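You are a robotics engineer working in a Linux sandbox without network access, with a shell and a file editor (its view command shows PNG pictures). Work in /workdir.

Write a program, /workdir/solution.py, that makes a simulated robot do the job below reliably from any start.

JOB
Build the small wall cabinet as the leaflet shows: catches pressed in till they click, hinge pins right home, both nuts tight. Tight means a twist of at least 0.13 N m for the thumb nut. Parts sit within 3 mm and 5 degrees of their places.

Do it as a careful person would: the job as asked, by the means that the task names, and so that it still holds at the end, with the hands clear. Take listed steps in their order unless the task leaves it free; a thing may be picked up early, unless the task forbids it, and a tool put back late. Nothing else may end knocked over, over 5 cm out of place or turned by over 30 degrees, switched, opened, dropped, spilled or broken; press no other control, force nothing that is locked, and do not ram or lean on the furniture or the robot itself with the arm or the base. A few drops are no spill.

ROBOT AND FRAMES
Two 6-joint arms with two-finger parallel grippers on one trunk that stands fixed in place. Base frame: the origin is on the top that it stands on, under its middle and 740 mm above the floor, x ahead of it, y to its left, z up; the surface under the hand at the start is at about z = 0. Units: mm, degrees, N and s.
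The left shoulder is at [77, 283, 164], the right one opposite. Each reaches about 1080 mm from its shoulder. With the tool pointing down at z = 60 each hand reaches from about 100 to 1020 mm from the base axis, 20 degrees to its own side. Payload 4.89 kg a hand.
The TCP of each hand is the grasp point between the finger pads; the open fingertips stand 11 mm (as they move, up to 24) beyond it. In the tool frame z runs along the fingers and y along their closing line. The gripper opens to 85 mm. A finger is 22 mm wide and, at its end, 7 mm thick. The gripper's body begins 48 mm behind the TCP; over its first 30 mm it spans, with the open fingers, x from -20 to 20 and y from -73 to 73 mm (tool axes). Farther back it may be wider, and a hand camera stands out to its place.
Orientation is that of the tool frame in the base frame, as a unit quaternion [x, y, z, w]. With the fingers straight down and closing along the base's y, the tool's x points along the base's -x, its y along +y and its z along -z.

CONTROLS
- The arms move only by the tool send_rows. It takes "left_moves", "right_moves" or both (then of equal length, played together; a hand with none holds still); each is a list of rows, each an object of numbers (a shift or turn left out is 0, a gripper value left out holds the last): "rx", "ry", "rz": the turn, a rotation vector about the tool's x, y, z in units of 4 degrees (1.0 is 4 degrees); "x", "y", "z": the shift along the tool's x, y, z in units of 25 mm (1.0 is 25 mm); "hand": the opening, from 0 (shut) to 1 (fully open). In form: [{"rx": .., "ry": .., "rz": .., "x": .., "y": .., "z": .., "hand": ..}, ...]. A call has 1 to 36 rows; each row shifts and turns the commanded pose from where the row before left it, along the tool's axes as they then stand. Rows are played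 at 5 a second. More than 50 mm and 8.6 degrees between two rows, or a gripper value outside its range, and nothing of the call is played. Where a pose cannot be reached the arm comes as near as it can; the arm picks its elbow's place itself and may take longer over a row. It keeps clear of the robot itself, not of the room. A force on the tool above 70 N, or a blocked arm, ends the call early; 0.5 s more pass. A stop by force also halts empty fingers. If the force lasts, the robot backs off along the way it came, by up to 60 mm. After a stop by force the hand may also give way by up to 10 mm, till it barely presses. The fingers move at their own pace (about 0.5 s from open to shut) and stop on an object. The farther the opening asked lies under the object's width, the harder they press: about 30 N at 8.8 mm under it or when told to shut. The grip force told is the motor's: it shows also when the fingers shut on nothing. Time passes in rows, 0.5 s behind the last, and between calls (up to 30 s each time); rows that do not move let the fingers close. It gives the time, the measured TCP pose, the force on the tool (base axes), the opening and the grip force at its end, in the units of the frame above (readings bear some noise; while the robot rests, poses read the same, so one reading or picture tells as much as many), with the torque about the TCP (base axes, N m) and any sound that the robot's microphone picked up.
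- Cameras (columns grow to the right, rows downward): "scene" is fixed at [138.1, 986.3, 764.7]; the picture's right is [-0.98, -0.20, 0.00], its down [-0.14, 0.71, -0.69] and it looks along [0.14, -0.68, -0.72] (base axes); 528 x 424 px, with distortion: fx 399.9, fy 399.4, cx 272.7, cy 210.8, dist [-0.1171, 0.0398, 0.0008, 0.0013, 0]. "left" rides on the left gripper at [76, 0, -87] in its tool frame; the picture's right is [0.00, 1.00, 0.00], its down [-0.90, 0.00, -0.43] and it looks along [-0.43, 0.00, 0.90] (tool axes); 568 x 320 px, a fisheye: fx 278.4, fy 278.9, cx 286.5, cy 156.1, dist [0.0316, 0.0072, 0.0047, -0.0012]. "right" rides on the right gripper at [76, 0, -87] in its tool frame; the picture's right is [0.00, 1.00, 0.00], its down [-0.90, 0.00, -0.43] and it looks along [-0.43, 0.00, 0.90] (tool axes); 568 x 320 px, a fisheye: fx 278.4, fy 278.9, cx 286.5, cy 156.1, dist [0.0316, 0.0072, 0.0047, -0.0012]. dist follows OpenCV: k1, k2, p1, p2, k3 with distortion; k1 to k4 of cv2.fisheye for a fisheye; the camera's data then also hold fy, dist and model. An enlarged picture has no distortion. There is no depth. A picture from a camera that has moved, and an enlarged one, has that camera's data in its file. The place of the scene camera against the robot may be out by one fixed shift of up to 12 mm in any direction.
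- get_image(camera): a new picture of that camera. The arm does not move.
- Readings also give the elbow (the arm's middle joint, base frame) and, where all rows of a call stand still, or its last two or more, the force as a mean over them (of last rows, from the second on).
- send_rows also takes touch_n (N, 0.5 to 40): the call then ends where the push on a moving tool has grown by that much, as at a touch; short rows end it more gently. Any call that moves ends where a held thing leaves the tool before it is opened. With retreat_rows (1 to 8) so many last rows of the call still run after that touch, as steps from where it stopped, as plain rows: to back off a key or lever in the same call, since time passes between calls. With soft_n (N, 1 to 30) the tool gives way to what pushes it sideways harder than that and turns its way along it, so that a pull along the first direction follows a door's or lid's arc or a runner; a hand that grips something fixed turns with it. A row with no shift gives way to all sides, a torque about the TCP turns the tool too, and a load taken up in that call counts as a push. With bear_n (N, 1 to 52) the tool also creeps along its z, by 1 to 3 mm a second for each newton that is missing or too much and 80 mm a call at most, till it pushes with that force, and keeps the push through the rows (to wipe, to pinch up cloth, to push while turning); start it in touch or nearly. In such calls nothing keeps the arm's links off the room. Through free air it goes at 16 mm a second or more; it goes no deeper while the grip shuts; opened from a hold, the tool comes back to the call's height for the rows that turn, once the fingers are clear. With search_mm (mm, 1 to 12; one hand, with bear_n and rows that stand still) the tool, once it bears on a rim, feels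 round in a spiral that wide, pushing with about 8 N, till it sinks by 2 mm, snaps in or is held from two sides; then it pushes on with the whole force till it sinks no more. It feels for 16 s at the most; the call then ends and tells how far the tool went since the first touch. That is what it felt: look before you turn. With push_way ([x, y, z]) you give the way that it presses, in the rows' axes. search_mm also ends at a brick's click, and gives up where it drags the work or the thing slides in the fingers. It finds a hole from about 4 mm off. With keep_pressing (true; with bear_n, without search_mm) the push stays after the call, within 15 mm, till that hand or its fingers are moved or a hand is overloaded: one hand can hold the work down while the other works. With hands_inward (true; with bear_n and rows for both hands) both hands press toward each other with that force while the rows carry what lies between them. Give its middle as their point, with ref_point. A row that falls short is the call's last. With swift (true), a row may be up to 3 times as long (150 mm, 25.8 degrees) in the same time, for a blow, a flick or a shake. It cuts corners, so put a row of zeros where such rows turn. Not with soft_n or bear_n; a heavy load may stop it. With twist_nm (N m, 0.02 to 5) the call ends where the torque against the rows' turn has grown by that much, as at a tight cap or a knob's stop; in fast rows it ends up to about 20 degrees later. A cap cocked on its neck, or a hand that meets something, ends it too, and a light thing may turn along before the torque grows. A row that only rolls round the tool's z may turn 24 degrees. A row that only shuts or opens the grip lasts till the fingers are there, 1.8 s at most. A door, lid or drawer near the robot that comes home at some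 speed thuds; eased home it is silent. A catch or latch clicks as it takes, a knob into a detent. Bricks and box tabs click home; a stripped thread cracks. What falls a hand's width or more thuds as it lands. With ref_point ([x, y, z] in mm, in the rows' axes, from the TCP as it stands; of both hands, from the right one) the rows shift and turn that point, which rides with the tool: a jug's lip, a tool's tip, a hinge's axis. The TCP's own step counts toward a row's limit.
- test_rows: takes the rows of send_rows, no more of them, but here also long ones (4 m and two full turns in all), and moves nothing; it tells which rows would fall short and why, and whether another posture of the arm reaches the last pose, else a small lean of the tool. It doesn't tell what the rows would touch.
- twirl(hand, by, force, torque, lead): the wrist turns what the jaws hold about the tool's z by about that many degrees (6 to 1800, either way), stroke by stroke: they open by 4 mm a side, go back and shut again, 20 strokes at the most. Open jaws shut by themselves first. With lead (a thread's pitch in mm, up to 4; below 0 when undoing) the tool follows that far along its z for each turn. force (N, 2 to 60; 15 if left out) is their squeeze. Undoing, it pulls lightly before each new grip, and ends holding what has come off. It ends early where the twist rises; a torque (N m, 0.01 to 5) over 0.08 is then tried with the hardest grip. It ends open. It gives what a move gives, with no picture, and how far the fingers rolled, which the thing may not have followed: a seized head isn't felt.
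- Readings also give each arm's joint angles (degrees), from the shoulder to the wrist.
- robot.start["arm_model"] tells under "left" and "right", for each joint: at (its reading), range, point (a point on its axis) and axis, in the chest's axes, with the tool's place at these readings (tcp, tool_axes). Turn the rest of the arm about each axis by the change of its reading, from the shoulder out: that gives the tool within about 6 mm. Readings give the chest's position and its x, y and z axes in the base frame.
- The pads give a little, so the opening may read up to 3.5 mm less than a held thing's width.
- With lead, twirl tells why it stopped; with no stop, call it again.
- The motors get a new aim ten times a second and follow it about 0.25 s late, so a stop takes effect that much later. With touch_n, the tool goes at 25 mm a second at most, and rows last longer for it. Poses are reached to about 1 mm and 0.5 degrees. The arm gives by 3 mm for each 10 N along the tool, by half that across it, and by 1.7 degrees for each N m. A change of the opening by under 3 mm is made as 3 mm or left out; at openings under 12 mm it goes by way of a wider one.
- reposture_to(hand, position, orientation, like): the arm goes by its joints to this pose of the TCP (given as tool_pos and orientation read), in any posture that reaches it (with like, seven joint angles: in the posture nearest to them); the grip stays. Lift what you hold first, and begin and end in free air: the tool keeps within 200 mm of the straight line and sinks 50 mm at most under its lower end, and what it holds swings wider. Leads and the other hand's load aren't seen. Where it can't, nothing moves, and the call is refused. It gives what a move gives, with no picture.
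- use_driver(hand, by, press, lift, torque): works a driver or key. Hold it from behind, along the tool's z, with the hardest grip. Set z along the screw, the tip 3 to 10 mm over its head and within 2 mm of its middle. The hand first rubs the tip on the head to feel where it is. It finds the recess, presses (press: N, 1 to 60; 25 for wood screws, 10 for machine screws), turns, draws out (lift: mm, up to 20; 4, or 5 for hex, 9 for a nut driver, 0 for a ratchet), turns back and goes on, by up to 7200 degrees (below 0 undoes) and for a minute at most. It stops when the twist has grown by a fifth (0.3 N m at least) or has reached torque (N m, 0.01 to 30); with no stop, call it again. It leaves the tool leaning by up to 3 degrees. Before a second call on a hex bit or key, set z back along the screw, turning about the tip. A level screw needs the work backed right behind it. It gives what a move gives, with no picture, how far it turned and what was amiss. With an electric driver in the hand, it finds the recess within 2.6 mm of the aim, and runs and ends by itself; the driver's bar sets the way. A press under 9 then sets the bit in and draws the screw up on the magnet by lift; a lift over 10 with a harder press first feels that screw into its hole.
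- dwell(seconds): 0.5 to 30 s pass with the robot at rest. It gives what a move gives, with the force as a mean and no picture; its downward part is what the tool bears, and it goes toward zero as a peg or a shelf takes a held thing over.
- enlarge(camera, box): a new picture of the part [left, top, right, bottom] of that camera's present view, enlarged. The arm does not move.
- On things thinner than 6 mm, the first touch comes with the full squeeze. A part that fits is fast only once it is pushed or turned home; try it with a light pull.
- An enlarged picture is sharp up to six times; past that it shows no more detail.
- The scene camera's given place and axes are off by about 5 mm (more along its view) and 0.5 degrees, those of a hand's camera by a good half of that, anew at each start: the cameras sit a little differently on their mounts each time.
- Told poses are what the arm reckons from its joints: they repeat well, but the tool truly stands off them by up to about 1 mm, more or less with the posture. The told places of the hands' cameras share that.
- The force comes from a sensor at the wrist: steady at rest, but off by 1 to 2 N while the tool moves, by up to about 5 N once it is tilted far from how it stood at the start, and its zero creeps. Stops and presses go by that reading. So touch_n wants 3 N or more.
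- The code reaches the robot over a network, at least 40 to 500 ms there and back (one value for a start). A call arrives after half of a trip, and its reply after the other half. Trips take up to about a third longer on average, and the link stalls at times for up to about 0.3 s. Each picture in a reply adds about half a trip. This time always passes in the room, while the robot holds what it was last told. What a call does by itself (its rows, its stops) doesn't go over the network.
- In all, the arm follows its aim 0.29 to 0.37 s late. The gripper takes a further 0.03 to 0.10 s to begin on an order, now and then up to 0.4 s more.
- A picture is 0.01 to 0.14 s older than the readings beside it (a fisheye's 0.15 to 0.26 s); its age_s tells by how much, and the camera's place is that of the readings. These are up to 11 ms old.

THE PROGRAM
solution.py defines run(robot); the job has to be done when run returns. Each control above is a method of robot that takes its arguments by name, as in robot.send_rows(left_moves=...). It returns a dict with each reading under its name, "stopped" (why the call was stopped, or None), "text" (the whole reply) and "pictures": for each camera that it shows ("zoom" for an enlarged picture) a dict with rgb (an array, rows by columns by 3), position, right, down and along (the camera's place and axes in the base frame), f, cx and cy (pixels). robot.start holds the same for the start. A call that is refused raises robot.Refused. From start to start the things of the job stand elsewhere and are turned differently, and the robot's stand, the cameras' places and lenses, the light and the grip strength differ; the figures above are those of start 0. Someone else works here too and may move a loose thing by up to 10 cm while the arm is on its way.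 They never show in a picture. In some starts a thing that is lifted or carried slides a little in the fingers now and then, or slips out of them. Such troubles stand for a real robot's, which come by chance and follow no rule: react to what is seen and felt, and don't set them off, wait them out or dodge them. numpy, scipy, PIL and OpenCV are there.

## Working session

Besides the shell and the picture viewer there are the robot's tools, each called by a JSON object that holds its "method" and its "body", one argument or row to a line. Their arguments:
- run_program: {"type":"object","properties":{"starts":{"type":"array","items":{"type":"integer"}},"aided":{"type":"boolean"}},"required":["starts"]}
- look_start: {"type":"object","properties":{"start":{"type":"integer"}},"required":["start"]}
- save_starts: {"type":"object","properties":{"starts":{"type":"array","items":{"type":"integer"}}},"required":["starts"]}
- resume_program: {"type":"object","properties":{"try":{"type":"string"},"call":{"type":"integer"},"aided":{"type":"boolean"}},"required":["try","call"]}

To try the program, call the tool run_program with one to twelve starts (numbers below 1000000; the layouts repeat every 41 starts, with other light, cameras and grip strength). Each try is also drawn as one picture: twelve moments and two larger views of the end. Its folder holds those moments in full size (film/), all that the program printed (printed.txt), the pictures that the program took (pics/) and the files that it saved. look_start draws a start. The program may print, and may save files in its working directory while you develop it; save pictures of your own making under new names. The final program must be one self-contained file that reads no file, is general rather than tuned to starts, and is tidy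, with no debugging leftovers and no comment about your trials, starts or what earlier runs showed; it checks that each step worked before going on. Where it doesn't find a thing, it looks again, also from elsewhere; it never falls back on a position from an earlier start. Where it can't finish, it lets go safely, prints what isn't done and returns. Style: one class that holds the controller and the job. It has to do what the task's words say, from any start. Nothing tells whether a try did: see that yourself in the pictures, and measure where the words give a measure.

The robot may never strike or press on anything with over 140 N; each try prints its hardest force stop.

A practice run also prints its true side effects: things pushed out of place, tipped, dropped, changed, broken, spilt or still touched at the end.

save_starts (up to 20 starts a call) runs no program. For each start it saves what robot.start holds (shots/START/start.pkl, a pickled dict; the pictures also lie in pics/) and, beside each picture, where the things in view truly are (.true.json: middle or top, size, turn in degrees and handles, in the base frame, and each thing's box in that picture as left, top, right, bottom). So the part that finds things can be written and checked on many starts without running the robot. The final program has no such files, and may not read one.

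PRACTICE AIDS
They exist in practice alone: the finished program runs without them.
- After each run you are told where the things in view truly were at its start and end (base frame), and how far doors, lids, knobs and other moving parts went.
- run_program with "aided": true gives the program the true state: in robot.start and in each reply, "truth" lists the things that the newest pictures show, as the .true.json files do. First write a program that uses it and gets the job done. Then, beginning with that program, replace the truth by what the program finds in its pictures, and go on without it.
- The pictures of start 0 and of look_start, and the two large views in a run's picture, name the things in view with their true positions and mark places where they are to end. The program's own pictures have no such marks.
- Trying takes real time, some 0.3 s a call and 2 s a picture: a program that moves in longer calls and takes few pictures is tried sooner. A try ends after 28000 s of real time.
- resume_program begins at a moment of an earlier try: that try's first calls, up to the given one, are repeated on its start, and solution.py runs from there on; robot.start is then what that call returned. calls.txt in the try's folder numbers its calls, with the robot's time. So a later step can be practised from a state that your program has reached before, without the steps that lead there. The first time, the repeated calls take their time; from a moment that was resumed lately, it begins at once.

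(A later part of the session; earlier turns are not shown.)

```bash
cd /workdir && ls && wc -l src/* && cat build.sh mkexp.py dev.py lg.sh
```

```text
ba.py
build.sh
core.py
dbg.py
dev.py
dev0.py
e1.py
e2.py
e3.py
e4.py
e5.py
e6.py
e7.py
ed.py
exp.py
kall.sh
kplot.py
ksim.py
layouts.pkl
lg.sh
ls_shots.py
mkexp.py
mont.py
mounts.pkl
o1.txt
o2.txt
off.py
pics
rec.pkl
runs
shots
show.py
solution.py
src
src_bak_023
start0
t.py
t10.py
t11.py
t12.py
t13.py
t14.py
t15.py
t16.py
t2.py
t3.py
t4.py
t5.py
t6.py
t7.py
t8.py
t9.py
tools.py
view
x_cam.pkl
x_drop.py
x_skip.py
x_tool.pkl
z.py
  104 src/10_head.py
  328 src/15_shapes.py
  280 src/20_motion.py
   33 src/30_vision.py
  145 src/35_fit.py
  273 src/40_find.py
  298 src/50_handle.py
  221 src/60_job.py
   28 src/70_run.py
    4 src/90_main.py
 1714 total
#!/bin/bash
cd /workdir
if [ -n "$1" ]; then cat src/[1-8]*.py dev.py $1 > solution.py; else cat src/*.py > solution.py; fi
cat src/[1-8]*.py > core.py
python3 -c "import ast;ast.parse(open('solution.py').read())"
"""mkexp.py LAST|- [state.pkl|-] [extra.py] : builds a dev solution.py that stops after step LAST, optionally resumed"""
import sys,pickle,base64,subprocess,zlib
a=sys.argv[1:]+['-']*3
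t='\nDev.LAST=%r\n'%a[0]
if a[2]!='-': t+=open(a[2]).read()
if a[1]!='-':
    t+='BLOB=%r\ndef run(robot): play(Dev.resume(robot,BLOB))\n'%base64.b64encode(zlib.compress(open(a[1],'rb').read()))
    print('resume at call',pickle.load(open(a[1],'rb'))['ncall'])
else: t+='def run(robot): play(Dev(robot))\n'
open('exp.py','w').write(t); subprocess.run(['./build.sh','exp.py'])

import pickle, time, traceback, base64, zlib
np.set_printoptions(precision=2, suppress=True, linewidth=200)
def log(*a):
    with open('log.txt','a') as f: print(*a,file=f)
def brief(r):
    known=('clock','left_','right_','chest','left joints','right joints')
    return ' / '.join(l for l in r['text'].split('\n') if not l.startswith(known+('head pan',)))
class Stop(BaseException): pass
import builtins, collections
SAID=collections.Counter()
def print(*a,file=None):
    if file: return builtins.print(*a,file=file)
    SAID[' '.join(map(str,a))[:70]]+=1
class Dev(CabinetBuilder):
    LAST=None; SKIP=(); GO_ON=True
    def __init__(s,robot):
        s.truth=robot.start.get('truth') or []; s.ncall=0; s.tag=''; s.done=[]
        super().__init__(robot)
    def call(s,name,**k):
        try: r=super().call(name,**k)
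        except s.robot.Refused as e: log('  #%d REFUSED'%s.ncall,name,e); raise
        s.ncall+=1
        if r.get('truth'): s.truth=r['truth']
        b=brief(r)
        if name in('send_rows','twirl','reposture_to','dwell') and (b or set(k)-{'left_moves','right_moves','seconds'}):
            h=k.get('hand') or ('left' if 'left_moves' in k else 'right')
            log('  #%d %.0fs'%(s.ncall,r['clock']),name[:5],h[0],' '.join('%s=%s'%(a,v) for a,v in k.items() if 'moves' not in a and a!='hand'),r[h+'_tool_pos'],'F',r[h+'_contact_force'],'T',r[h+'_ft_torque'],'w',r[h+'_gripper_width'],'|',b.replace('the commanded pose now lies on the row\'s line, as far along as the tool got','').replace('the force on the tool changed by as much as was asked','touch'))
        if name=='test_rows' and b!='every row is in reach': log('  #%d test'%s.ncall,b[:200])
        return r
    def shoot(s,hand,points,*a):
        p=super().shoot(hand,points,*a)
        q=dict(p,rgb=None,free=np.packbits(p['free']),mount=s.mount[hand],truth=s.truth,tag=s.tag,call=s.ncall,things=[(t.name,t.pose,t.seat,t.in_hand,t is s.held[hand]) for t in s.things]); p['call']=s.ncall
        pickle.dump(q,open('p%03d.pkl'%s.ncall,'wb'))
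        return p
    def note(s,*w): log('#%d'%s.ncall,*w)
    def save(s,tag):
        d={k:v for k,v in s.__dict__.items() if k not in('robot','state','truth')}; d['lens']={h:dict(v,rgb=np.zeros((320,568,0))) for h,v in d['lens'].items()}
        pickle.dump(d,open('state_%s.pkl'%tag.replace(' ','_'),'wb')); log('== %s at call %d, %.0f s, cpu %.0f'%(tag,s.ncall,s.state['clock'],time.process_time()))
    @classmethod
    def resume(cls,robot,blob):
        s=cls(robot) if 'arm_model' in robot.start and 'left' in robot.start.get('pictures',{}) else cls.__new__(cls)
        s.robot=robot; s.state=robot.start; s.truth=[]
        s.__dict__.update(pickle.loads(zlib.decompress(base64.b64decode(blob))))
        return s
    def attempt(s,label,step,arguments):
        if label in s.done or label in s.SKIP: return True
        s.tag=label; s.call('dwell',seconds=0.5); s.save(label)
        ok=super().attempt(label,step,arguments); s.done.append(label)
        if not ok and s.GO_ON and not label.startswith(('look','clear')):
            print('SKIPPED',label); ok=True
            for h in HANDS:
                if s.held[h] is not None: super().attempt('x',s.let_go,(h,))
        if label==s.LAST: s.call('dwell',seconds=0.5); s.save('last'); raise Stop
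        return ok
def play(s):
    try: s.run()
    except Stop: pass
    except Exception: log(traceback.format_exc()[-900:]); print('CRASH',s.tag)
    builtins.print('; '.join(k+('*%d'%v if v>1 else '') for k,v in SAID.items()))
    log('== end %.0f s, cpu %.0f'%(s.state['clock'],time.process_time()))
#!/bin/bash
# lg.sh run from to : condensed log
sed -n "/$2/,/${3:-NEVER}/p" runs/$1/log.txt | sed -E 's/np\.float64\(([^)]*)\)/\1/g; s/array\(//g; s/ +/ /g; s/stopped in row [0-9]+ \((left|right) hand\): //; s/send_ //; s/, /,/g' | sed -E "s#(/ )?hardest press of base,trunk or arm so far: [0-9]+ N( / stops so far: [0-9]+)?##; s#(/ )?stops so far: [0-9]+##" | grep -v "^ *#[0-9]* [0-9]*s .*w [0-9.]* | *$" | grep -v " stock " | cut -c1-${W:-210}
```

```bash
cd /workdir && cat src/10_head* src/15_shapes* src/20_motion*
```

```text
"""Builds the small wall cabinet with two arms and their hand cameras.

Lengths are in mm, angles in degrees. Poses are 4 x 4 matrices in the base frame.
"""
from contextlib import contextmanager
from functools import lru_cache
from itertools import islice, product
from types import SimpleNamespace

import cv2
import numpy as np
from scipy.ndimage import gaussian_filter1d
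from scipy.spatial.distance import cdist
from scipy.spatial.transform import Rotation

HANDS = ("left", "right")
SIDE = {"left": 1, "right": -1}
OTHER = {"left": "right", "right": "left"}
UP = np.array([0.0, 0.0, 1.0])

# The cabinet in its own frame: x along its length, hinges towards -y, z from the table.
RIM, FLOOR = 85.0, 6.0
GROOVES = (-46.0, 46.0)
NOTCHES = (-108.0, -13.0, 79.0)
NOTCH_FLOOR = 70.0
BLOCKS = ((113.0, 88.0), (-75.0, 88.0))
BLOCK_TOP = 70.5
HINGE_Y, HINGE_Z = -117.0, 85.5
# The door in its own frame: the cabinet's axes, z from its underside.
DOOR_THICK, STUD_TOP = 12.0, 48.0
STUDS = ((-48.0, 90.0), (48.0, 90.0))


def shift(x=0.0, y=0.0, z=0.0):
    T = np.eye(4)
    T[:3, 3] = x, y, z
    return T


def spin(vector):
    """The turn by a rotation vector in degrees."""
    T = np.eye(4)
    T[:3, :3] = Rotation.from_rotvec(vector, degrees=True).as_matrix()
    return T


def frame(point, yaw=0.0):
    return shift(*point) @ spin(UP * yaw)


def inv(T):
    out = np.eye(4)
    out[:3, :3] = T[:3, :3].T
    out[:3, 3] = -T[:3, :3].T @ T[:3, 3]
    return out


def at(T, points):
    return np.asarray(points, float) @ T[:3, :3].T + T[:3, 3]


def yaw_of(T):
    return np.degrees(np.arctan2(T[1, 0], T[0, 0]))


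def turn_between(A, B):
    """The rotation vector from A to B, in A's axes."""
    return Rotation.from_matrix(A[:3, :3].T @ B[:3, :3]).as_rotvec(degrees=True)


def wrap(angle):
    return (angle + 180.0) % 360.0 - 180.0


def norm(v):
    return np.linalg.norm(v, axis=-1)


def unit(v):
    return v / np.maximum(norm(v), 1e-9)[..., None]


def beads(a, b, radius, count):
    """Balls (x, y, z, radius) in a row."""
    return np.c_[np.linspace(a, b, count), np.full(count, float(radius))]


def fingertip(width):
    """How far the fingertips stand beyond the TCP at an opening."""
    return np.sqrt(57.06 ** 2 - (width / 2 - 5.0) ** 2) - 32.85


DOWN = spin((0, 180, 0))
LIE = spin((0, 90, 0))
MOUNT = shift(76, 0, -87) @ spin((0, -25.5, 0)) @ spin((0, 0, 90))
MAST = beads((-10, 0, 20), (-200, 0, 800), 35, 24)
SLACK = 11.0
PARKING = (75.0, 120.0, 160.0)
# Where the hands look from: first round, and for what is still missing then.
VIEWS = ((("left", (450, 600, 400), 0), ("left", (430, 230, 400), 0), ("left", (330, 520, 380), -80),
          ("left", (260, 170, 380), -100), ("right", (400, -170, 400), 0), ("right", (300, -380, 380), 60),
          ("right", (240, -20, 380), 100)),
         (("right", (400, -560, 380), 0), ("right", (170, 30, 260), 100), ("right", (200, 290, 260), 80),
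          ("left", (290, 560, 260), -100), ("left", (420, 800, 400), 0)))


# An outline is an array of edge points: place, direction of the edge, direction to its brighter side.

def line(a, b, bright, step=3.0):
    a, b = np.asarray(a, float), np.asarray(b, float)
    count = max(1, int(norm(b - a) / step))
    points = a + (b - a) * ((np.arange(count) + 0.5) / count)[:, None]
    return np.c_[points, np.tile(np.r_[unit(b - a), bright], (count, 1))]


def circle(centre, radius, bright, count=24):
    """A level circle that is brighter outside (1) or inside (-1)."""
    angles = np.linspace(0, 2 * np.pi, count, endpoint=False)
    out = np.c_[np.cos(angles), np.sin(angles), np.zeros(count)]
    return np.c_[np.asarray(centre, float) + radius * out, np.cross(UP, out), bright * out]


def oblong(x, y, z, step=3.0):
    """A bright level face with its corners at plus and minus x and y."""
    return np.vstack([line((-x + 1, s * y, z), (x - 1, s * y, z), (0, -s, 0), step) for s in (1, -1)]
                     + [line((s * x, -y + 1, z), (s * x, y - 1, z), (-s, 0, 0), min(step, y / 8)) for s in (1, -1)])


def flanks(eye, radius, low, high, bright, step=1.5):
    """The two sides of a cylinder round the z axis, as seen from the eye."""
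    towards = np.r_[eye[:2], 0] / max(norm(eye[:2]), radius * 1.01)
    cosine = radius / max(norm(eye[:2]), radius * 1.01)
    outs = [cosine * towards + s * np.sqrt(1 - cosine ** 2) * np.cross(UP, towards) for s in (1, -1)]
    return np.vstack([line(radius * out + low * UP, radius * out + high * UP, bright * out, step) for out in outs])


def end_arc(eye, radius, z, facing, bright, count=24):
    """The part of a cylinder's end (facing up: 1, down: -1) that borders on the background."""
    edges = circle((0, 0, z), radius, 1, count)
    side_seen = ((eye - edges[:, :3]) * edges[:, 6:]).sum(1) > 0
    edges[:, 6:] = bright * (edges[:, 6:] + facing * UP)
    return edges[side_seen != ((eye[2] - z) * facing > 0)]


def moved(T, edges):
    return np.c_[at(T, edges[:, :3]), edges[:, 3:6] @ T[:3, :3].T, edges[:, 6:] @ T[:3, :3].T]


def cabinet_outline(eye):
    edges = []
    for s in (1, -1):
        edges += [line((s * 150, -107, RIM), (s * 150, 107, RIM), (-s, 0, 0)),
                  line((-90, s * 110, RIM), (90, s * 110, RIM), (0, -s, 0)),
                  line((s * 138, -94, RIM), (s * 138, -6, RIM), (s, 0, 0)),
                  line((s * 138, 94, RIM), (s * 138, 6, RIM), (s, 0, 0))]
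        for a, b in ((-135, -115), (-101, -52), (-40, -20), (-6, 40), (52, 72), (86, 135)):
            edges.append(line((a, s * 98, RIM), (b, s * 98, RIM), (0, s, 0)))
        for k in (1, -1):
            for x in [x + k * 3.4 for x in GROOVES] + [x + k * 4.4 for x in NOTCHES]:
                edges.append(line((x, s * 99.5, RIM), (x, s * 101.5, RIM), (k, 0, 0), 1))
            edges.append(line((s * 139.5, k * 3.4, RIM), (s * 141.5, k * 3.4, RIM), (0, k, 0), 1))
    return np.vstack(edges)


def finger_outline(width):
    """The fingertips in the tool frame, as the hand's camera sees them against a bright ground."""
    tip, half, edges = fingertip(width) + 0.1, width / 2, []
    for s in (1, -1):
        edges += [line((8.5, s * (half + 1), tip), (8.5, s * (half + 5.5), tip), (0, 0, 1), 0.4),
                  line((10.7, s * (half + 6.6), tip - 6), (10.7, s * (half + 6.6), tip - 14), (0, s, 0), 0.7),
                  line((6, s * half, tip), (-6, s * half, tip), (0, -s, 0), 1.0)]
    return np.vstack(edges)


def lying(outline):
    """The outline of a round part, with its z axis laid along x."""
    return placed_at(LIE, outline)


def door_outline(eye):
    return oblong(150, 110, DOOR_THICK, 4.0)


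def panelled_outline(eye):
    return np.vstack([door_outline(eye), oblong(110, 70, DOOR_THICK, 4.0) * (1, 1, 1, 1, 1, 1, -1, -1, -1)])


def face_outline(eye):
    """The same without the edges that a glimpse of the door's narrow side blurs."""
    edges = panelled_outline(eye)
    outside = ((edges[:, :3] - eye) * edges[:, 6:]).sum(1) / max(eye[2] - DOOR_THICK, 1)
    panel = (np.abs(edges[:, :2]) < (120, 80)).all(1)
    return edges[panel | (outside < -0.01) | (outside > 0.25)]


def placed_at(T, outline):
    """An outline that stands at T in another frame."""
    return lambda eye: moved(T, outline(at(inv(T), eye)))


def knuckle_outline(spans, z):
    """Bright hinge knuckles that reach over these spans of x, on either side."""
    return lambda eye: np.vstack([moved(shift(s * (a + b) / 2, HINGE_Y, z), oblong((b - a) / 2, 4, 4, 1.0))
                                  for a, b in spans for s in (1, -1)])


def corner_outline(side):
    """The door's edges at a hinge, from the hinge's middle."""
    beside = [line((s * 13, 7, 11.5), (s * 25, 7, 11.5), (0, 1, 0), 0.6) for s in (1, -1)]
    return np.vstack([*beside, line((side * 26, 9, 11.5), (side * 26, 90, 11.5), (-side, 0, 0), 1.5)])


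def barrel_outline(eye):
    """The gleam on the cabinet's two knuckles of a hinge."""
    return np.vstack([moved(shift(s * 19, 0, 5.5), oblong(7, 3, 0, 1.0)) for s in (1, -1)])


def barrel_ends(eye):
    ends = lying(lambda eye: np.vstack([end_arc(eye, 6.4, s * 26, s, -1, 90) for s in (1, -1)]))(eye)
    return ends[(np.abs(ends[:, 1]) < 3) & (ends[:, 2] > 0)]


def leaflet_outline(eye):
    return np.vstack([line((0, -207, 0), (0, 207, 0), (1, 0, 0), 6.0),
                      *(line((2, s * 210, 0), (40, s * 210, 0), (0, -s, 0), 2.0) for s in (1, -1))])


def block_outline(eye):
    return circle((0, 0, 0), 4.3, 1, 40)


def shelf_outline(eye):
    edges = oblong(102, 3, 36)
    slot = [line((s * 3.4, -2, 36), (s * 3.4, 2, 36), (s, 0, 0), 0.8) for s in (1, -1)]
    return np.vstack([edges[np.abs(edges[:, 0]) > 5], *slot])


def divider_outline(eye):
    return oblong(142, 3, 29)


def bar_outline(eye):
    return np.vstack([oblong(80, 8, 4), circle((48, 0, 4), 3.7, 1, 12), circle((-48, 0, 4), 3.7, 1, 12)])


def rail_outline(eye):
    return np.vstack([flanks(eye, 4, -101, 101, -1, 3.0), *(end_arc(eye, 4, s * 102.5, s, -1, 32) for s in (1, -1))])


def pin_outline(eye):
    """Its tip is towards z."""
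    shoulder = end_arc(eye, 6, -15.5, 1, -1, 36)
    return np.vstack([flanks(eye, 6, -32.8, -16.5, -1), flanks(eye, 2.5, -12, 29, -1), end_arc(eye, 5.4, -34.65, -1, -1),
                      end_arc(eye, 1, 35.5, 1, -1, 16),
                      shoulder[np.abs(np.cross(unit(eye * (1, 1, 0)), shoulder[:, :3])[:, 2]) > 3]])


def catch_outline(eye):
    """Its magnet is towards z."""
    return np.vstack([flanks(eye, 7, -2, 9, 1, 0.8), flanks(eye, 4, -9.3, -5, 1, 0.8), end_arc(eye, 3.3, -10.5, -1, 1, 16),
                      end_arc(eye, 7, 9.5, 1, 1, 32)])


def magnet_outline(eye):
    return circle((0, 0, 10.5), 5.9, -1, 36)


def stud_outline(eye):
    return flanks(eye, 2.9, DOOR_THICK + 4, STUD_TOP - 2, 1, 1.0)


def gripped_board(length, top):
    """The top edge of a board on both sides of the fingers, against any ground."""
    return lambda eye: np.vstack([line((a * 16, b * 3, top), (a * (length - 1), b * 3, top), (0, 0, 0), 2.0)
                                  for a in (1, -1) for b in (1, -1)]
                                 + [line((a * length, -2.4, top), (a * length, 2.4, top), (0, 0, 0), 0.3) for a in (1, -1)])


def gripped_spacer(eye):
    return np.vstack([circle((0, 0, 10), 7, 0, 32), circle((0, 0, 10), 3.3, 0, 20), end_arc(eye, 6.95, -10, -1, 0, 48)])


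def gripped_nut(eye):
    return end_arc(eye, 9.8, -8.5, -1, 0, 64)


def gripped_catch(eye):
    return circle((0, 0, 9.5), 7, 0, 48)


def spacer_outline(eye):
    return np.vstack([circle((0, 0, 10), 7, -1, 32), circle((0, 0, 10), 3.3, 1, 20)])


def nut_outline(eye):
    return circle((0, 0, 6.5), 8.8, -1, 36)


def lightness(rgb):
    return rgb.mean(-1)


def greenness(rgb):
    return rgb @ np.float32([-0.5, 2, -1])


def redness(rgb):
    return 200 * (rgb[..., 0] - rgb[..., 1]) / (rgb[..., 0] + rgb[..., 1] + 20)


def yellowness(rgb):
    return rgb[..., 0] - rgb[..., 2]


def is_gold(colours):
    body = np.mean(colours([(x, y, 4) for x in range(-32, -17, 2) for y in (-3.5, -2, 0, 2, 3.5)]), 0)
    grounds = [np.median(colours([(x, y, -14) for x in range(-10, 20, 5)]), 0) for y in (-15, 15)]
    return body[2] < 0.55 * body[0] and all(yellowness(body) > yellowness(ground) + 35 for ground in grounds) \
        and any(ground[2] > 0.6 * ground[0] for ground in grounds)


def is_magnet(colours):
    disc, rim = (np.median(lightness(colours(circle((0, 0, 10), r, 1)[:, :3]))) for r in (2.5, 6.7))
    around = np.median(lightness(colours(circle((0, 0, 0), 15, 1)[:, :3])))
    return disc > 1.7 * rim and rim < 1.15 * around


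def is_black(colours):
    body = np.median(colours(circle((-3, 0, 3), 3, 1)[:, :3]), 0)
    ground = colours(circle((0, 0, -6), 17, 1)[:, :3])
    return body.max() < 125 and np.mean(greenness(ground) > 1.3 * greenness(body) + 2) > 0.7


def is_domed(colours):
    middle, edge = (np.median(lightness(colours(circle((0, 0, 8), r, 1)[:, :3]))) for r in (1.5, 5.2))
    return middle > 0.7 * edge


def box(half, centre=(0, 0, 0), turn=(0, 0, 0)):
    return shift(*centre) @ spin(turn), np.array(half, float)


def from_above(tips, width, x=0.0, lean=0.0):
    """A grasp: the tool in the part's frame, shut to `width` along y with the middle of its tips at (x, 0, tips)."""
    return shift(x, 0, tips) @ spin((0, lean, 0)) @ DOWN @ shift(z=-fingertip(width)), width


def leaning(bottom, width, x=0.0, leans=(20, -20, 35, -35, 50, -50)):
    """Grasps with a leaning tool, the lower corner of its tips just above the part's bottom."""
    return [from_above(bottom + 1 + 11 * abs(np.sin(a)), width, x - 7 * np.cos(a) * np.sign(a), np.degrees(a))
            for a in np.radians(leans)]


def turned(grasps, turns, x=0.0):
    """The grasps, turned about the vertical and shifted along x."""
    return [(shift(x) @ S @ T, width) for T, width in grasps for S in turns]


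def kind(outline, shade, heights, boxes, turn=180, step=2.5, scale=2.0, least=0.6, looks=None, count=1,
         pitch=0.0, grasps=(), makeshift=(), alike=(np.eye(4),), fine=None, gripped=None):
    """What a kind of thing looks like, where it may lie, how big it is and how it is taken."""
    return SimpleNamespace(**locals())


HALF_TURN = [spin(UP * yaw) for yaw in (0, 180)]
ROUND = [spin(UP * yaw) for yaw in range(0, 360, 15)]
ROLLS = [spin((roll, 0, 0)) for roll in (0, 18, -18, 33, -33)]
KINDS = {
    "cabinet": kind(cabinet_outline, lightness, (0.0,),
                    [box((150, 110, 3), (0, 0, 3))] + [box((11, 10, 6), (x, y, BLOCK_TOP - 6)) for x, y in BLOCKS]
                    + [part for s in (1, -1) for part in (box((6, 110, RIM / 2), (s * 144, 0, RIM / 2)),
                                                          box((150, 6, RIM / 2), (0, s * 104, RIM / 2)),
                                                          box((26, 6.5, 6.5), (s * 124, HINGE_Y, HINGE_Z)))],
                    step=2.0, scale=3.0, least=0.58),
    "door": kind(door_outline, lightness, (30.0,),
                 [box((150, 110, 6), (0, 0, 6))] + [box((3, 3, 18), (x, y, 30)) for x, y in STUDS]
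                 + [box((11, 6.5, 6.5), (s * 124, HINGE_Y, 0.5)) for s in (1, -1)], scale=3.5, least=0.55,
                 fine=face_outline,
                 grasps=[grasp for x, y in STUDS for grasp in turned(
                     [from_above(14.0, 6.0)], [frame((x, y, 0), np.degrees(np.arctan2(-x, y))) @ S for S in HALF_TURN])]),
    "leaflet": kind(leaflet_outline, lightness, (0.0,), [box((15, 212, 150), (81, 0, 127), (0, 27, 0)),
                                                         box((60, 212, 60), (130, 0, 60))],
                    turn=0, scale=3.5, least=0.35),
    "rack": kind(None, None, (0.0,), [box((80, 123, 3), (0, 0, 3)), box((5, 123, 11), (62, 0, 11)),
                                      box((5, 123, 11), (-62, 0, 11))]),
    "strip": kind(None, None, (0.0,), [box((200, 20, 5), (0, 0, 5))] + [box((3, 3, 6), (x, 0, 16)) for x in (-55, 55)]),
    "shelf": kind(shelf_outline, lightness, (42.0,), [box((102, 3, 36))], count=2, grasps=[from_above(14.0, 6.0)],
< truncated lines 388-431 >
...e(np.meshgrid(*[(-1, 1)] * 3), (3, -1)).T
    return np.vstack([at(centre, signs * (half + (margin, margin, 0))) for centre, half in KINDS[name].boxes])

class CabinetBuilder:
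    """The controller of both arms, and the job."""

    def __init__(self, robot):
        self.robot = robot
        self.state = robot.start
        self.mount = {hand: MOUNT for hand in HANDS}
        self.held = {hand: None for hand in HANDS}
        self.things = []
        self.cabinet = None
        self.bare_places = np.zeros((0, 3))
        self.clutter = np.array([[0.0, 0.0, -1000.0, 0.0]])
        self.mistaken = []
        self.hindered = []
        self.calibrated = set()
        arms = np.vstack([self.arm_balls(hand, self.pose(hand)) for hand in HANDS])
        self.wall = max((arms[:, 0] + arms[:, 3]).max() + 14, 700)
        pictures, model = robot.start["pictures"], robot.start["arm_model"]
        self.lens = {hand: pictures[hand] for hand in HANDS}
        told = [np.array(model[hand]["tool_axes"]).T @ MOUNT[:3, :3] for hand in HANDS]
        seen = [self.camera_axes(pictures[hand]) for hand in HANDS]
        self.axes_fix = Rotation.from_matrix([a @ b.T for a, b in zip(told, seen)]).mean().as_matrix()

    # ------------------------------------------------------------------ readings

    def call(self, name, **arguments):
        reply = getattr(self.robot, name)(**arguments)
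        if "clock" in reply:
            self.state = reply
        return reply

    def pose(self, hand):
        T = shift(*self.state[hand + "_tool_pos"])
        T[:3, :3] = Rotation.from_quat(self.state[hand + "_orientation"]).as_matrix()
        return T

    def width(self, hand):
        return self.state[hand + "_gripper_width"]

    def force(self, hand):
        return np.array(self.state[hand + "_contact_force"])

    def torque(self, hand):
        return np.array(self.state[hand + "_ft_torque"])

    # ------------------------------------------------------------------ reach and clearance

    @staticmethod
    def joints(hand, T):
        """The joint angles and the links (as balls) of an arm with its tool at T; None out of reach."""
        mirror = np.array([1.0, SIDE[hand], 1.0])
        tool_x, tool_z = T[:3, 0] * mirror, T[:3, 2] * mirror
        base = np.array([60.0, 420.0, 164.0])
        wrist3 = T[:3, 3] * mirror - 241.8 * tool_z
        out = wrist3 - base
        radius = np.hypot(out[0], out[1])
        if radius < 140:
            return None
        heading = np.arctan2(out[1], out[0]) + np.arcsin(134 / radius)
        ahead = np.array([np.cos(heading), np.sin(heading), 0.0])
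        inward = np.array([ahead[1], -ahead[0], 0.0])
        in_plane = np.hypot(tool_z @ ahead, tool_z[2])
        axis = (tool_z @ ahead * UP - tool_z[2] * ahead) / max(in_plane, 1e-6)
        wrist2 = wrist3 - 100 * axis
        far, high = (wrist2 - base) @ ahead, wrist2[2] - base[2]
        cosine = (far ** 2 + high ** 2 - 425 ** 2 - 392 ** 2) / (2 * 425 * 392)
        if abs(cosine) > 1:
            return None
        bend = np.arccos(cosine)
        lean = np.arctan2(far, high) - np.arctan2(392 * np.sin(bend), 425 + 392 * cosine)
        q = np.degrees([-heading, lean, bend, lean + bend - np.arctan2(axis @ ahead, axis[2]) + np.pi / 2,
                        np.arctan2(in_plane, tool_z @ inward),
                        np.arctan2(tool_x @ np.cross(tool_z, axis), -tool_x @ axis)])
        q[3] = (q[3] + 76) % 360 - 76
        if (q < (-168, -93, 8, -63, 12, -173)).any() or (q > (168, 110, 162.5, 270, 168, 173)).any():
            return None
        elbow = base + 425 * (np.sin(lean) * ahead + np.cos(lean) * UP)
        wrist1 = wrist2 - 127 * inward
        inner = np.vstack([beads(base - 150 * UP, base, 62, 5), beads(base + 35 * inward, base + 138 * inward, 60, 4),
                           beads(base + 138 * inward + (elbow - base) * 0.15, elbow + 138 * inward, 50, 10)])
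        middle = np.vstack([beads(elbow + 138 * inward, elbow, 60, 3), beads(elbow, wrist1, 42, 9)])
        outer = np.vstack([beads(wrist1, wrist2, 42, 4), beads(wrist2, wrist3, 42, 3),
                           beads(wrist3 - 15 * tool_z, wrist3 + 100 * tool_z, 40, 4)])
        for balls in (inner, middle, outer):
            balls[:, :3] *= mirror
        return q, inner, middle, outer

    @staticmethod
    @lru_cache(64)
    def gripper_balls(width):
        """The gripper and its camera in the tool frame."""
        tip, half = fingertip(width), width / 2
        balls = [[0, 0, -72, 26], [0, 0, -100, 37], [0, 0, -128, 38], [55, 0, -120, 20],
                 [81, 10, -98, 19], [81, -10, -98, 19]]
        for s in (1, -1):
            balls += [[x, s * (half + 3.3), tip - z, 3.4] for x in (-7.6, 0, 7.6) for z in (3.4, 10, 17)]
            balls += [[x, s * (half + 6), tip - 25, 7.5] for x in (-4, 4)]
            balls += [[x, s * (half + 12), tip - 40, 11] for x in (-4, 4)]
            balls += [[0, s * (half + 19), tip - 54, 14], [0, s * (0.5 * half + 36), -47, 14],
                      [0, s * (0.25 * half + 48), -65, 14], [0, s * 34, -75, 20]]
        return np.array(balls, float)

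    def hand_balls(self, hand, T, width=None):
        """The gripper at T with what it holds."""
        balls, thing = self.gripper_balls(self.width(hand) if width is None else width), self.held[hand]
        if thing is not None:
            balls = np.vstack([balls, np.c_[at(thing.in_hand, filling(thing.name)[:, :3]), filling(thing.name)[:, 3]]])
        return np.c_[at(T, balls[:, :3]), balls[:, 3]]

    def links(self, hand, T, margin):
        """The forearm and the wrist as balls, with a margin round them."""
        arm = self.joints(hand, T)
        return np.zeros((0, 4)) if arm is None else np.vstack(arm[2:]) + (0, 0, 0, margin)

    def arm_balls(self, hand, T, width=None):
        return np.vstack([self.links(hand, T, 10), self.hand_balls(hand, T, width)])

    @staticmethod
    def gap(a, b):
        return (cdist(a[:, :3], b[:, :3]) - a[:, None, 3] - b[None, :, 3]).min()

    def robot_gap(self, hand, T, width=None, other=None):
        """The least distance of the hand at T from the robot itself, the other hand being at `other`."""
        arm = self.joints(hand, T)
        if arm is None:
            return -np.inf
        moving = np.vstack([arm[3], self.hand_balls(hand, T, width)])
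        least = min(self.gap(moving, arm[1]), 4 * (165 - arm[0][2]))
        moving = np.vstack([moving, arm[2], arm[1][-8:]])
        least = min(least, self.gap(moving, MAST))
        other = self.pose(OTHER[hand]) if other is None else other
        rest = self.joints(OTHER[hand], other)
        if rest is not None:
            least = min(least, self.gap(moving, np.vstack([*rest[1:], self.hand_balls(OTHER[hand], other)])))
        return least

    def clearance(self, balls, ignore=()):
        """The least distance of balls from the wall and the known things."""
        boxes = [(thing.pose @ centre, half) for thing in self.things for centre, half in KINDS[thing.name].boxes
                 if not any(thing is other for other in (*ignore, *self.held.values()))]
        least = (self.wall - balls[:, 0] - balls[:, 3]).min()
        if boxes:
            centres, halves = (np.array(column) for column in zip(*boxes))
            outside = np.abs((balls[:, :3] - centres[:, None, :3, 3]) @ centres[:, :3, :3]) - halves[:, None]
            least = min(least, (norm(np.maximum(outside, 0)) + np.minimum(outside.max(2), 0) - balls[:, 3]).min())
        return least

    def room_gap(self, hand, T, width=None):
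        """The least distance of the arm with its hand at T from the table and the known things."""
        balls = self.arm_balls(hand, T, width)
        return min(self.clearance(balls), (balls[:, 2] - balls[:, 3]).min())

    # ------------------------------------------------------------------ motion

    @staticmethod
    def rows_along(poses, step=48.0, turn=8.4):
        rows = []
        for A, B in zip(poses, poses[1:]):
            way, rotation = B[:3, 3] - A[:3, 3], turn_between(A, B)
            count = int(max(norm(way) / step, norm(rotation) / turn)) + 1
            for i in range(count):
                axes = (A @ spin(rotation * i / count))[:3, :3]
                values = np.r_[axes.T @ way / 25, rotation / 4] / count
                rows.append(dict(zip(("x", "y", "z", "rx", "ry", "rz"), values.tolist())))
        return rows

    def send(self, hand, rows, **options):
        """Plays rows, and gives the last reply."""
        for first in range(0, len(rows), 36):
            reply = self.call("send_rows", **{hand + "_moves": rows[first:first + 36]}, **options)
            self.check_load(hand)
            if reply["stopped"] or "out of reach" in reply["text"]:
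                break
        return reply

    def move(self, hand, *poses, step=48.0, turn=8.4, rest=0, opening=None, **options):
        """Goes through the poses in straight lines and stands still for `rest` rows."""
        rows = self.rows_along([self.pose(hand), *poses], step, turn) + [{} for _ in range(rest)]
        if opening is not None:
            rows[0]["hand"] = opening / 85
        return self.send(hand, rows, **options)

    def slide(self, hand, way, **options):
        """Shifts the tool by a vector in the base frame."""
        return self.move(hand, shift(*way) @ self.pose(hand), **options)

    def grip(self, hand, opening):
        return self.send(hand, [{"hand": opening / 85}])

    @staticmethod
    def arcs(hand, A, B):
        """The ways from A to B round the arm's base, for each way of turning the wrist."""
        base = np.array([60.0, 420.0 * SIDE[hand]])

        def coordinates(T):
            out = T[:2, 3] - base
            axis = np.cross(-UP, T[:3, 2])
            tilt = unit(axis) * np.degrees(np.arctan2(norm(axis), -T[2, 2]))
            return np.r_[np.arctan2(out[1], out[0]), norm(out), T[2, 3], yaw_of(spin(-tilt) @ T @ DOWN), tilt]

        a, b = coordinates(A), coordinates(B)
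        short = wrap(b[3] - a[3])
        for roll in (short, short - np.copysign(360, short)):
            change = b - a
            change[3] = roll
            length = np.hypot(change[0] * max(a[1], b[1]), norm(change[1:3]))
            count = int(max(length / 46, np.hypot(roll, norm(change[4:])) / 8.2)) + 1
            steps = [a + change * i / count for i in range(1, count + 1)]
            yield [shift(*base + c[1] * np.array([np.cos(c[0]), np.sin(c[0])]), c[2]) @ spin(c[4:])
                   @ spin(UP * c[3]) @ DOWN for c in steps]

    def way_is_clear(self, hand, poses, width, margin):
        last = self.joints(hand, self.pose(hand))
        for T in poses:
            arm = self.joints(hand, T)
            if arm is None or (last is not None and np.abs(arm[0] - last[0]).max() > 90):
                return False
            last = arm
        return all(self.robot_gap(hand, T, width) > margin and self.room_gap(hand, T, width) > 12 for T in poses)

    def ways(self, hand, goal, width):
        """Ways to the goal that are clear of what is known: up, round the base and down. Low ones first."""
        start = self.pose(hand)
        base = np.array([60.0, 420.0 * SIDE[hand]])
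        for margin, rise in product((32.0, 10.0), (0, 40, 90, 160, 240)):
            height = max(start[2, 3], goal[2, 3]) + rise
            A, B = shift(z=height - start[2, 3]) @ start, shift(z=height - goal[2, 3]) @ goal
            easy = [shift(*unit(T[:2, 3] - base) * (np.clip(norm(T[:2, 3] - base), 430, 700) - norm(T[:2, 3] - base)))
                    @ T for T in (A, B)]
            swing = np.diff([np.degrees(np.arctan2(*(T[:2, 3] - base)[::-1])) for T in (A, B)])[0]
            swung = frame((*base, 0), swing) @ shift(*-base)
            for stops in ([A, B], [A, *easy, B], [A, swung @ A, B], [A, inv(swung) @ B, B]):
                legs = [list(self.arcs(hand, P, Q)) for P, Q in zip(stops, stops[1:])]
                for choice in (0, 1):
                    across = [T for i, leg in enumerate(legs) for T in leg[choice if i == len(legs) // 2 else 0]]
                    if self.way_is_clear(hand, across, width, margin):
                        yield [T for T, wanted in ((A, height > start[2, 3] + 1),) if wanted] + across \
                            + [T for T, wanted in ((goal, height > goal[2, 3] + 1),) if wanted]

    def travel(self, hand, goal, then=(), opening=None, rest=3, step=48.0, turn=8.4):
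        """Takes the hand through free air to a pose from which it can go on to `then`. Gives what hinders, if anything."""
        width = self.width(hand) if opening is None else max(opening, self.width(hand))
        verdict = "the other arm or a thing"
        for way in islice(self.ways(hand, goal, width), 4):
            outline = self.rows_along([self.pose(hand), *way[len(way) // 28::len(way) // 28 + 1], goal, *then], 2000, 170)
            verdict = self.call("test_rows", **{hand + "_moves": outline})["text"]
            if "every row is in reach" in verdict:
                if self.move(hand, *way, step=step, turn=turn, rest=rest, opening=opening)["stopped"]:
                    raise RuntimeError("the hand met something on its way")
                return None if norm(self.pose(hand)[:3, 3] - goal[:3, 3]) < 12 else self.state["text"]
        return verdict

    def parked(self, hand, heading=75.0):
        """A pose out of the other hand's way, the arm pointing `heading` degrees to its own side."""
        side = SIDE[hand]
        return frame((60, 420 * side, 340), heading * side) @ shift(450, -134 * side, 0) @ DOWN

    def park(self, hand, heading=75.0, **options):
        goal = self.parked(hand, heading)
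        return norm(self.pose(hand)[:3, 3] - goal[:3, 3]) < 20 or not self.travel(hand, goal, **{"rest": 0, **options})

    def parkings(self, hand, poses):
        """The headings at which the other arm had best park while the hand is at these poses."""
        rooms = {}
        for heading in PARKING:
            place = self.parked(OTHER[hand], heading)
            there = norm((place - self.pose(OTHER[hand]))[:3, 3]) < 20
            rooms[heading] = min(*(self.robot_gap(hand, T, other=place) for T in poses), 60) + there
        return [heading for heading in sorted(PARKING, key=lambda heading: -rooms[heading])[:2] if rooms[heading] >= 0]

    def go(self, hand, goal, then=(), **options):
        """Travels to a pose, the other arm making room first. False if it cannot be done."""
        for heading in self.parkings(hand, (goal, *then)):
            if not self.park(OTHER[hand], heading) and self.robot_gap(hand, goal) < 60 and self.park(hand, **options):
                self.park(OTHER[hand], heading)
            hindrance = self.travel(hand, goal, then, **options)
            if hindrance is None or "other arm" not in hindrance:
                return hindrance is None
        return False
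```

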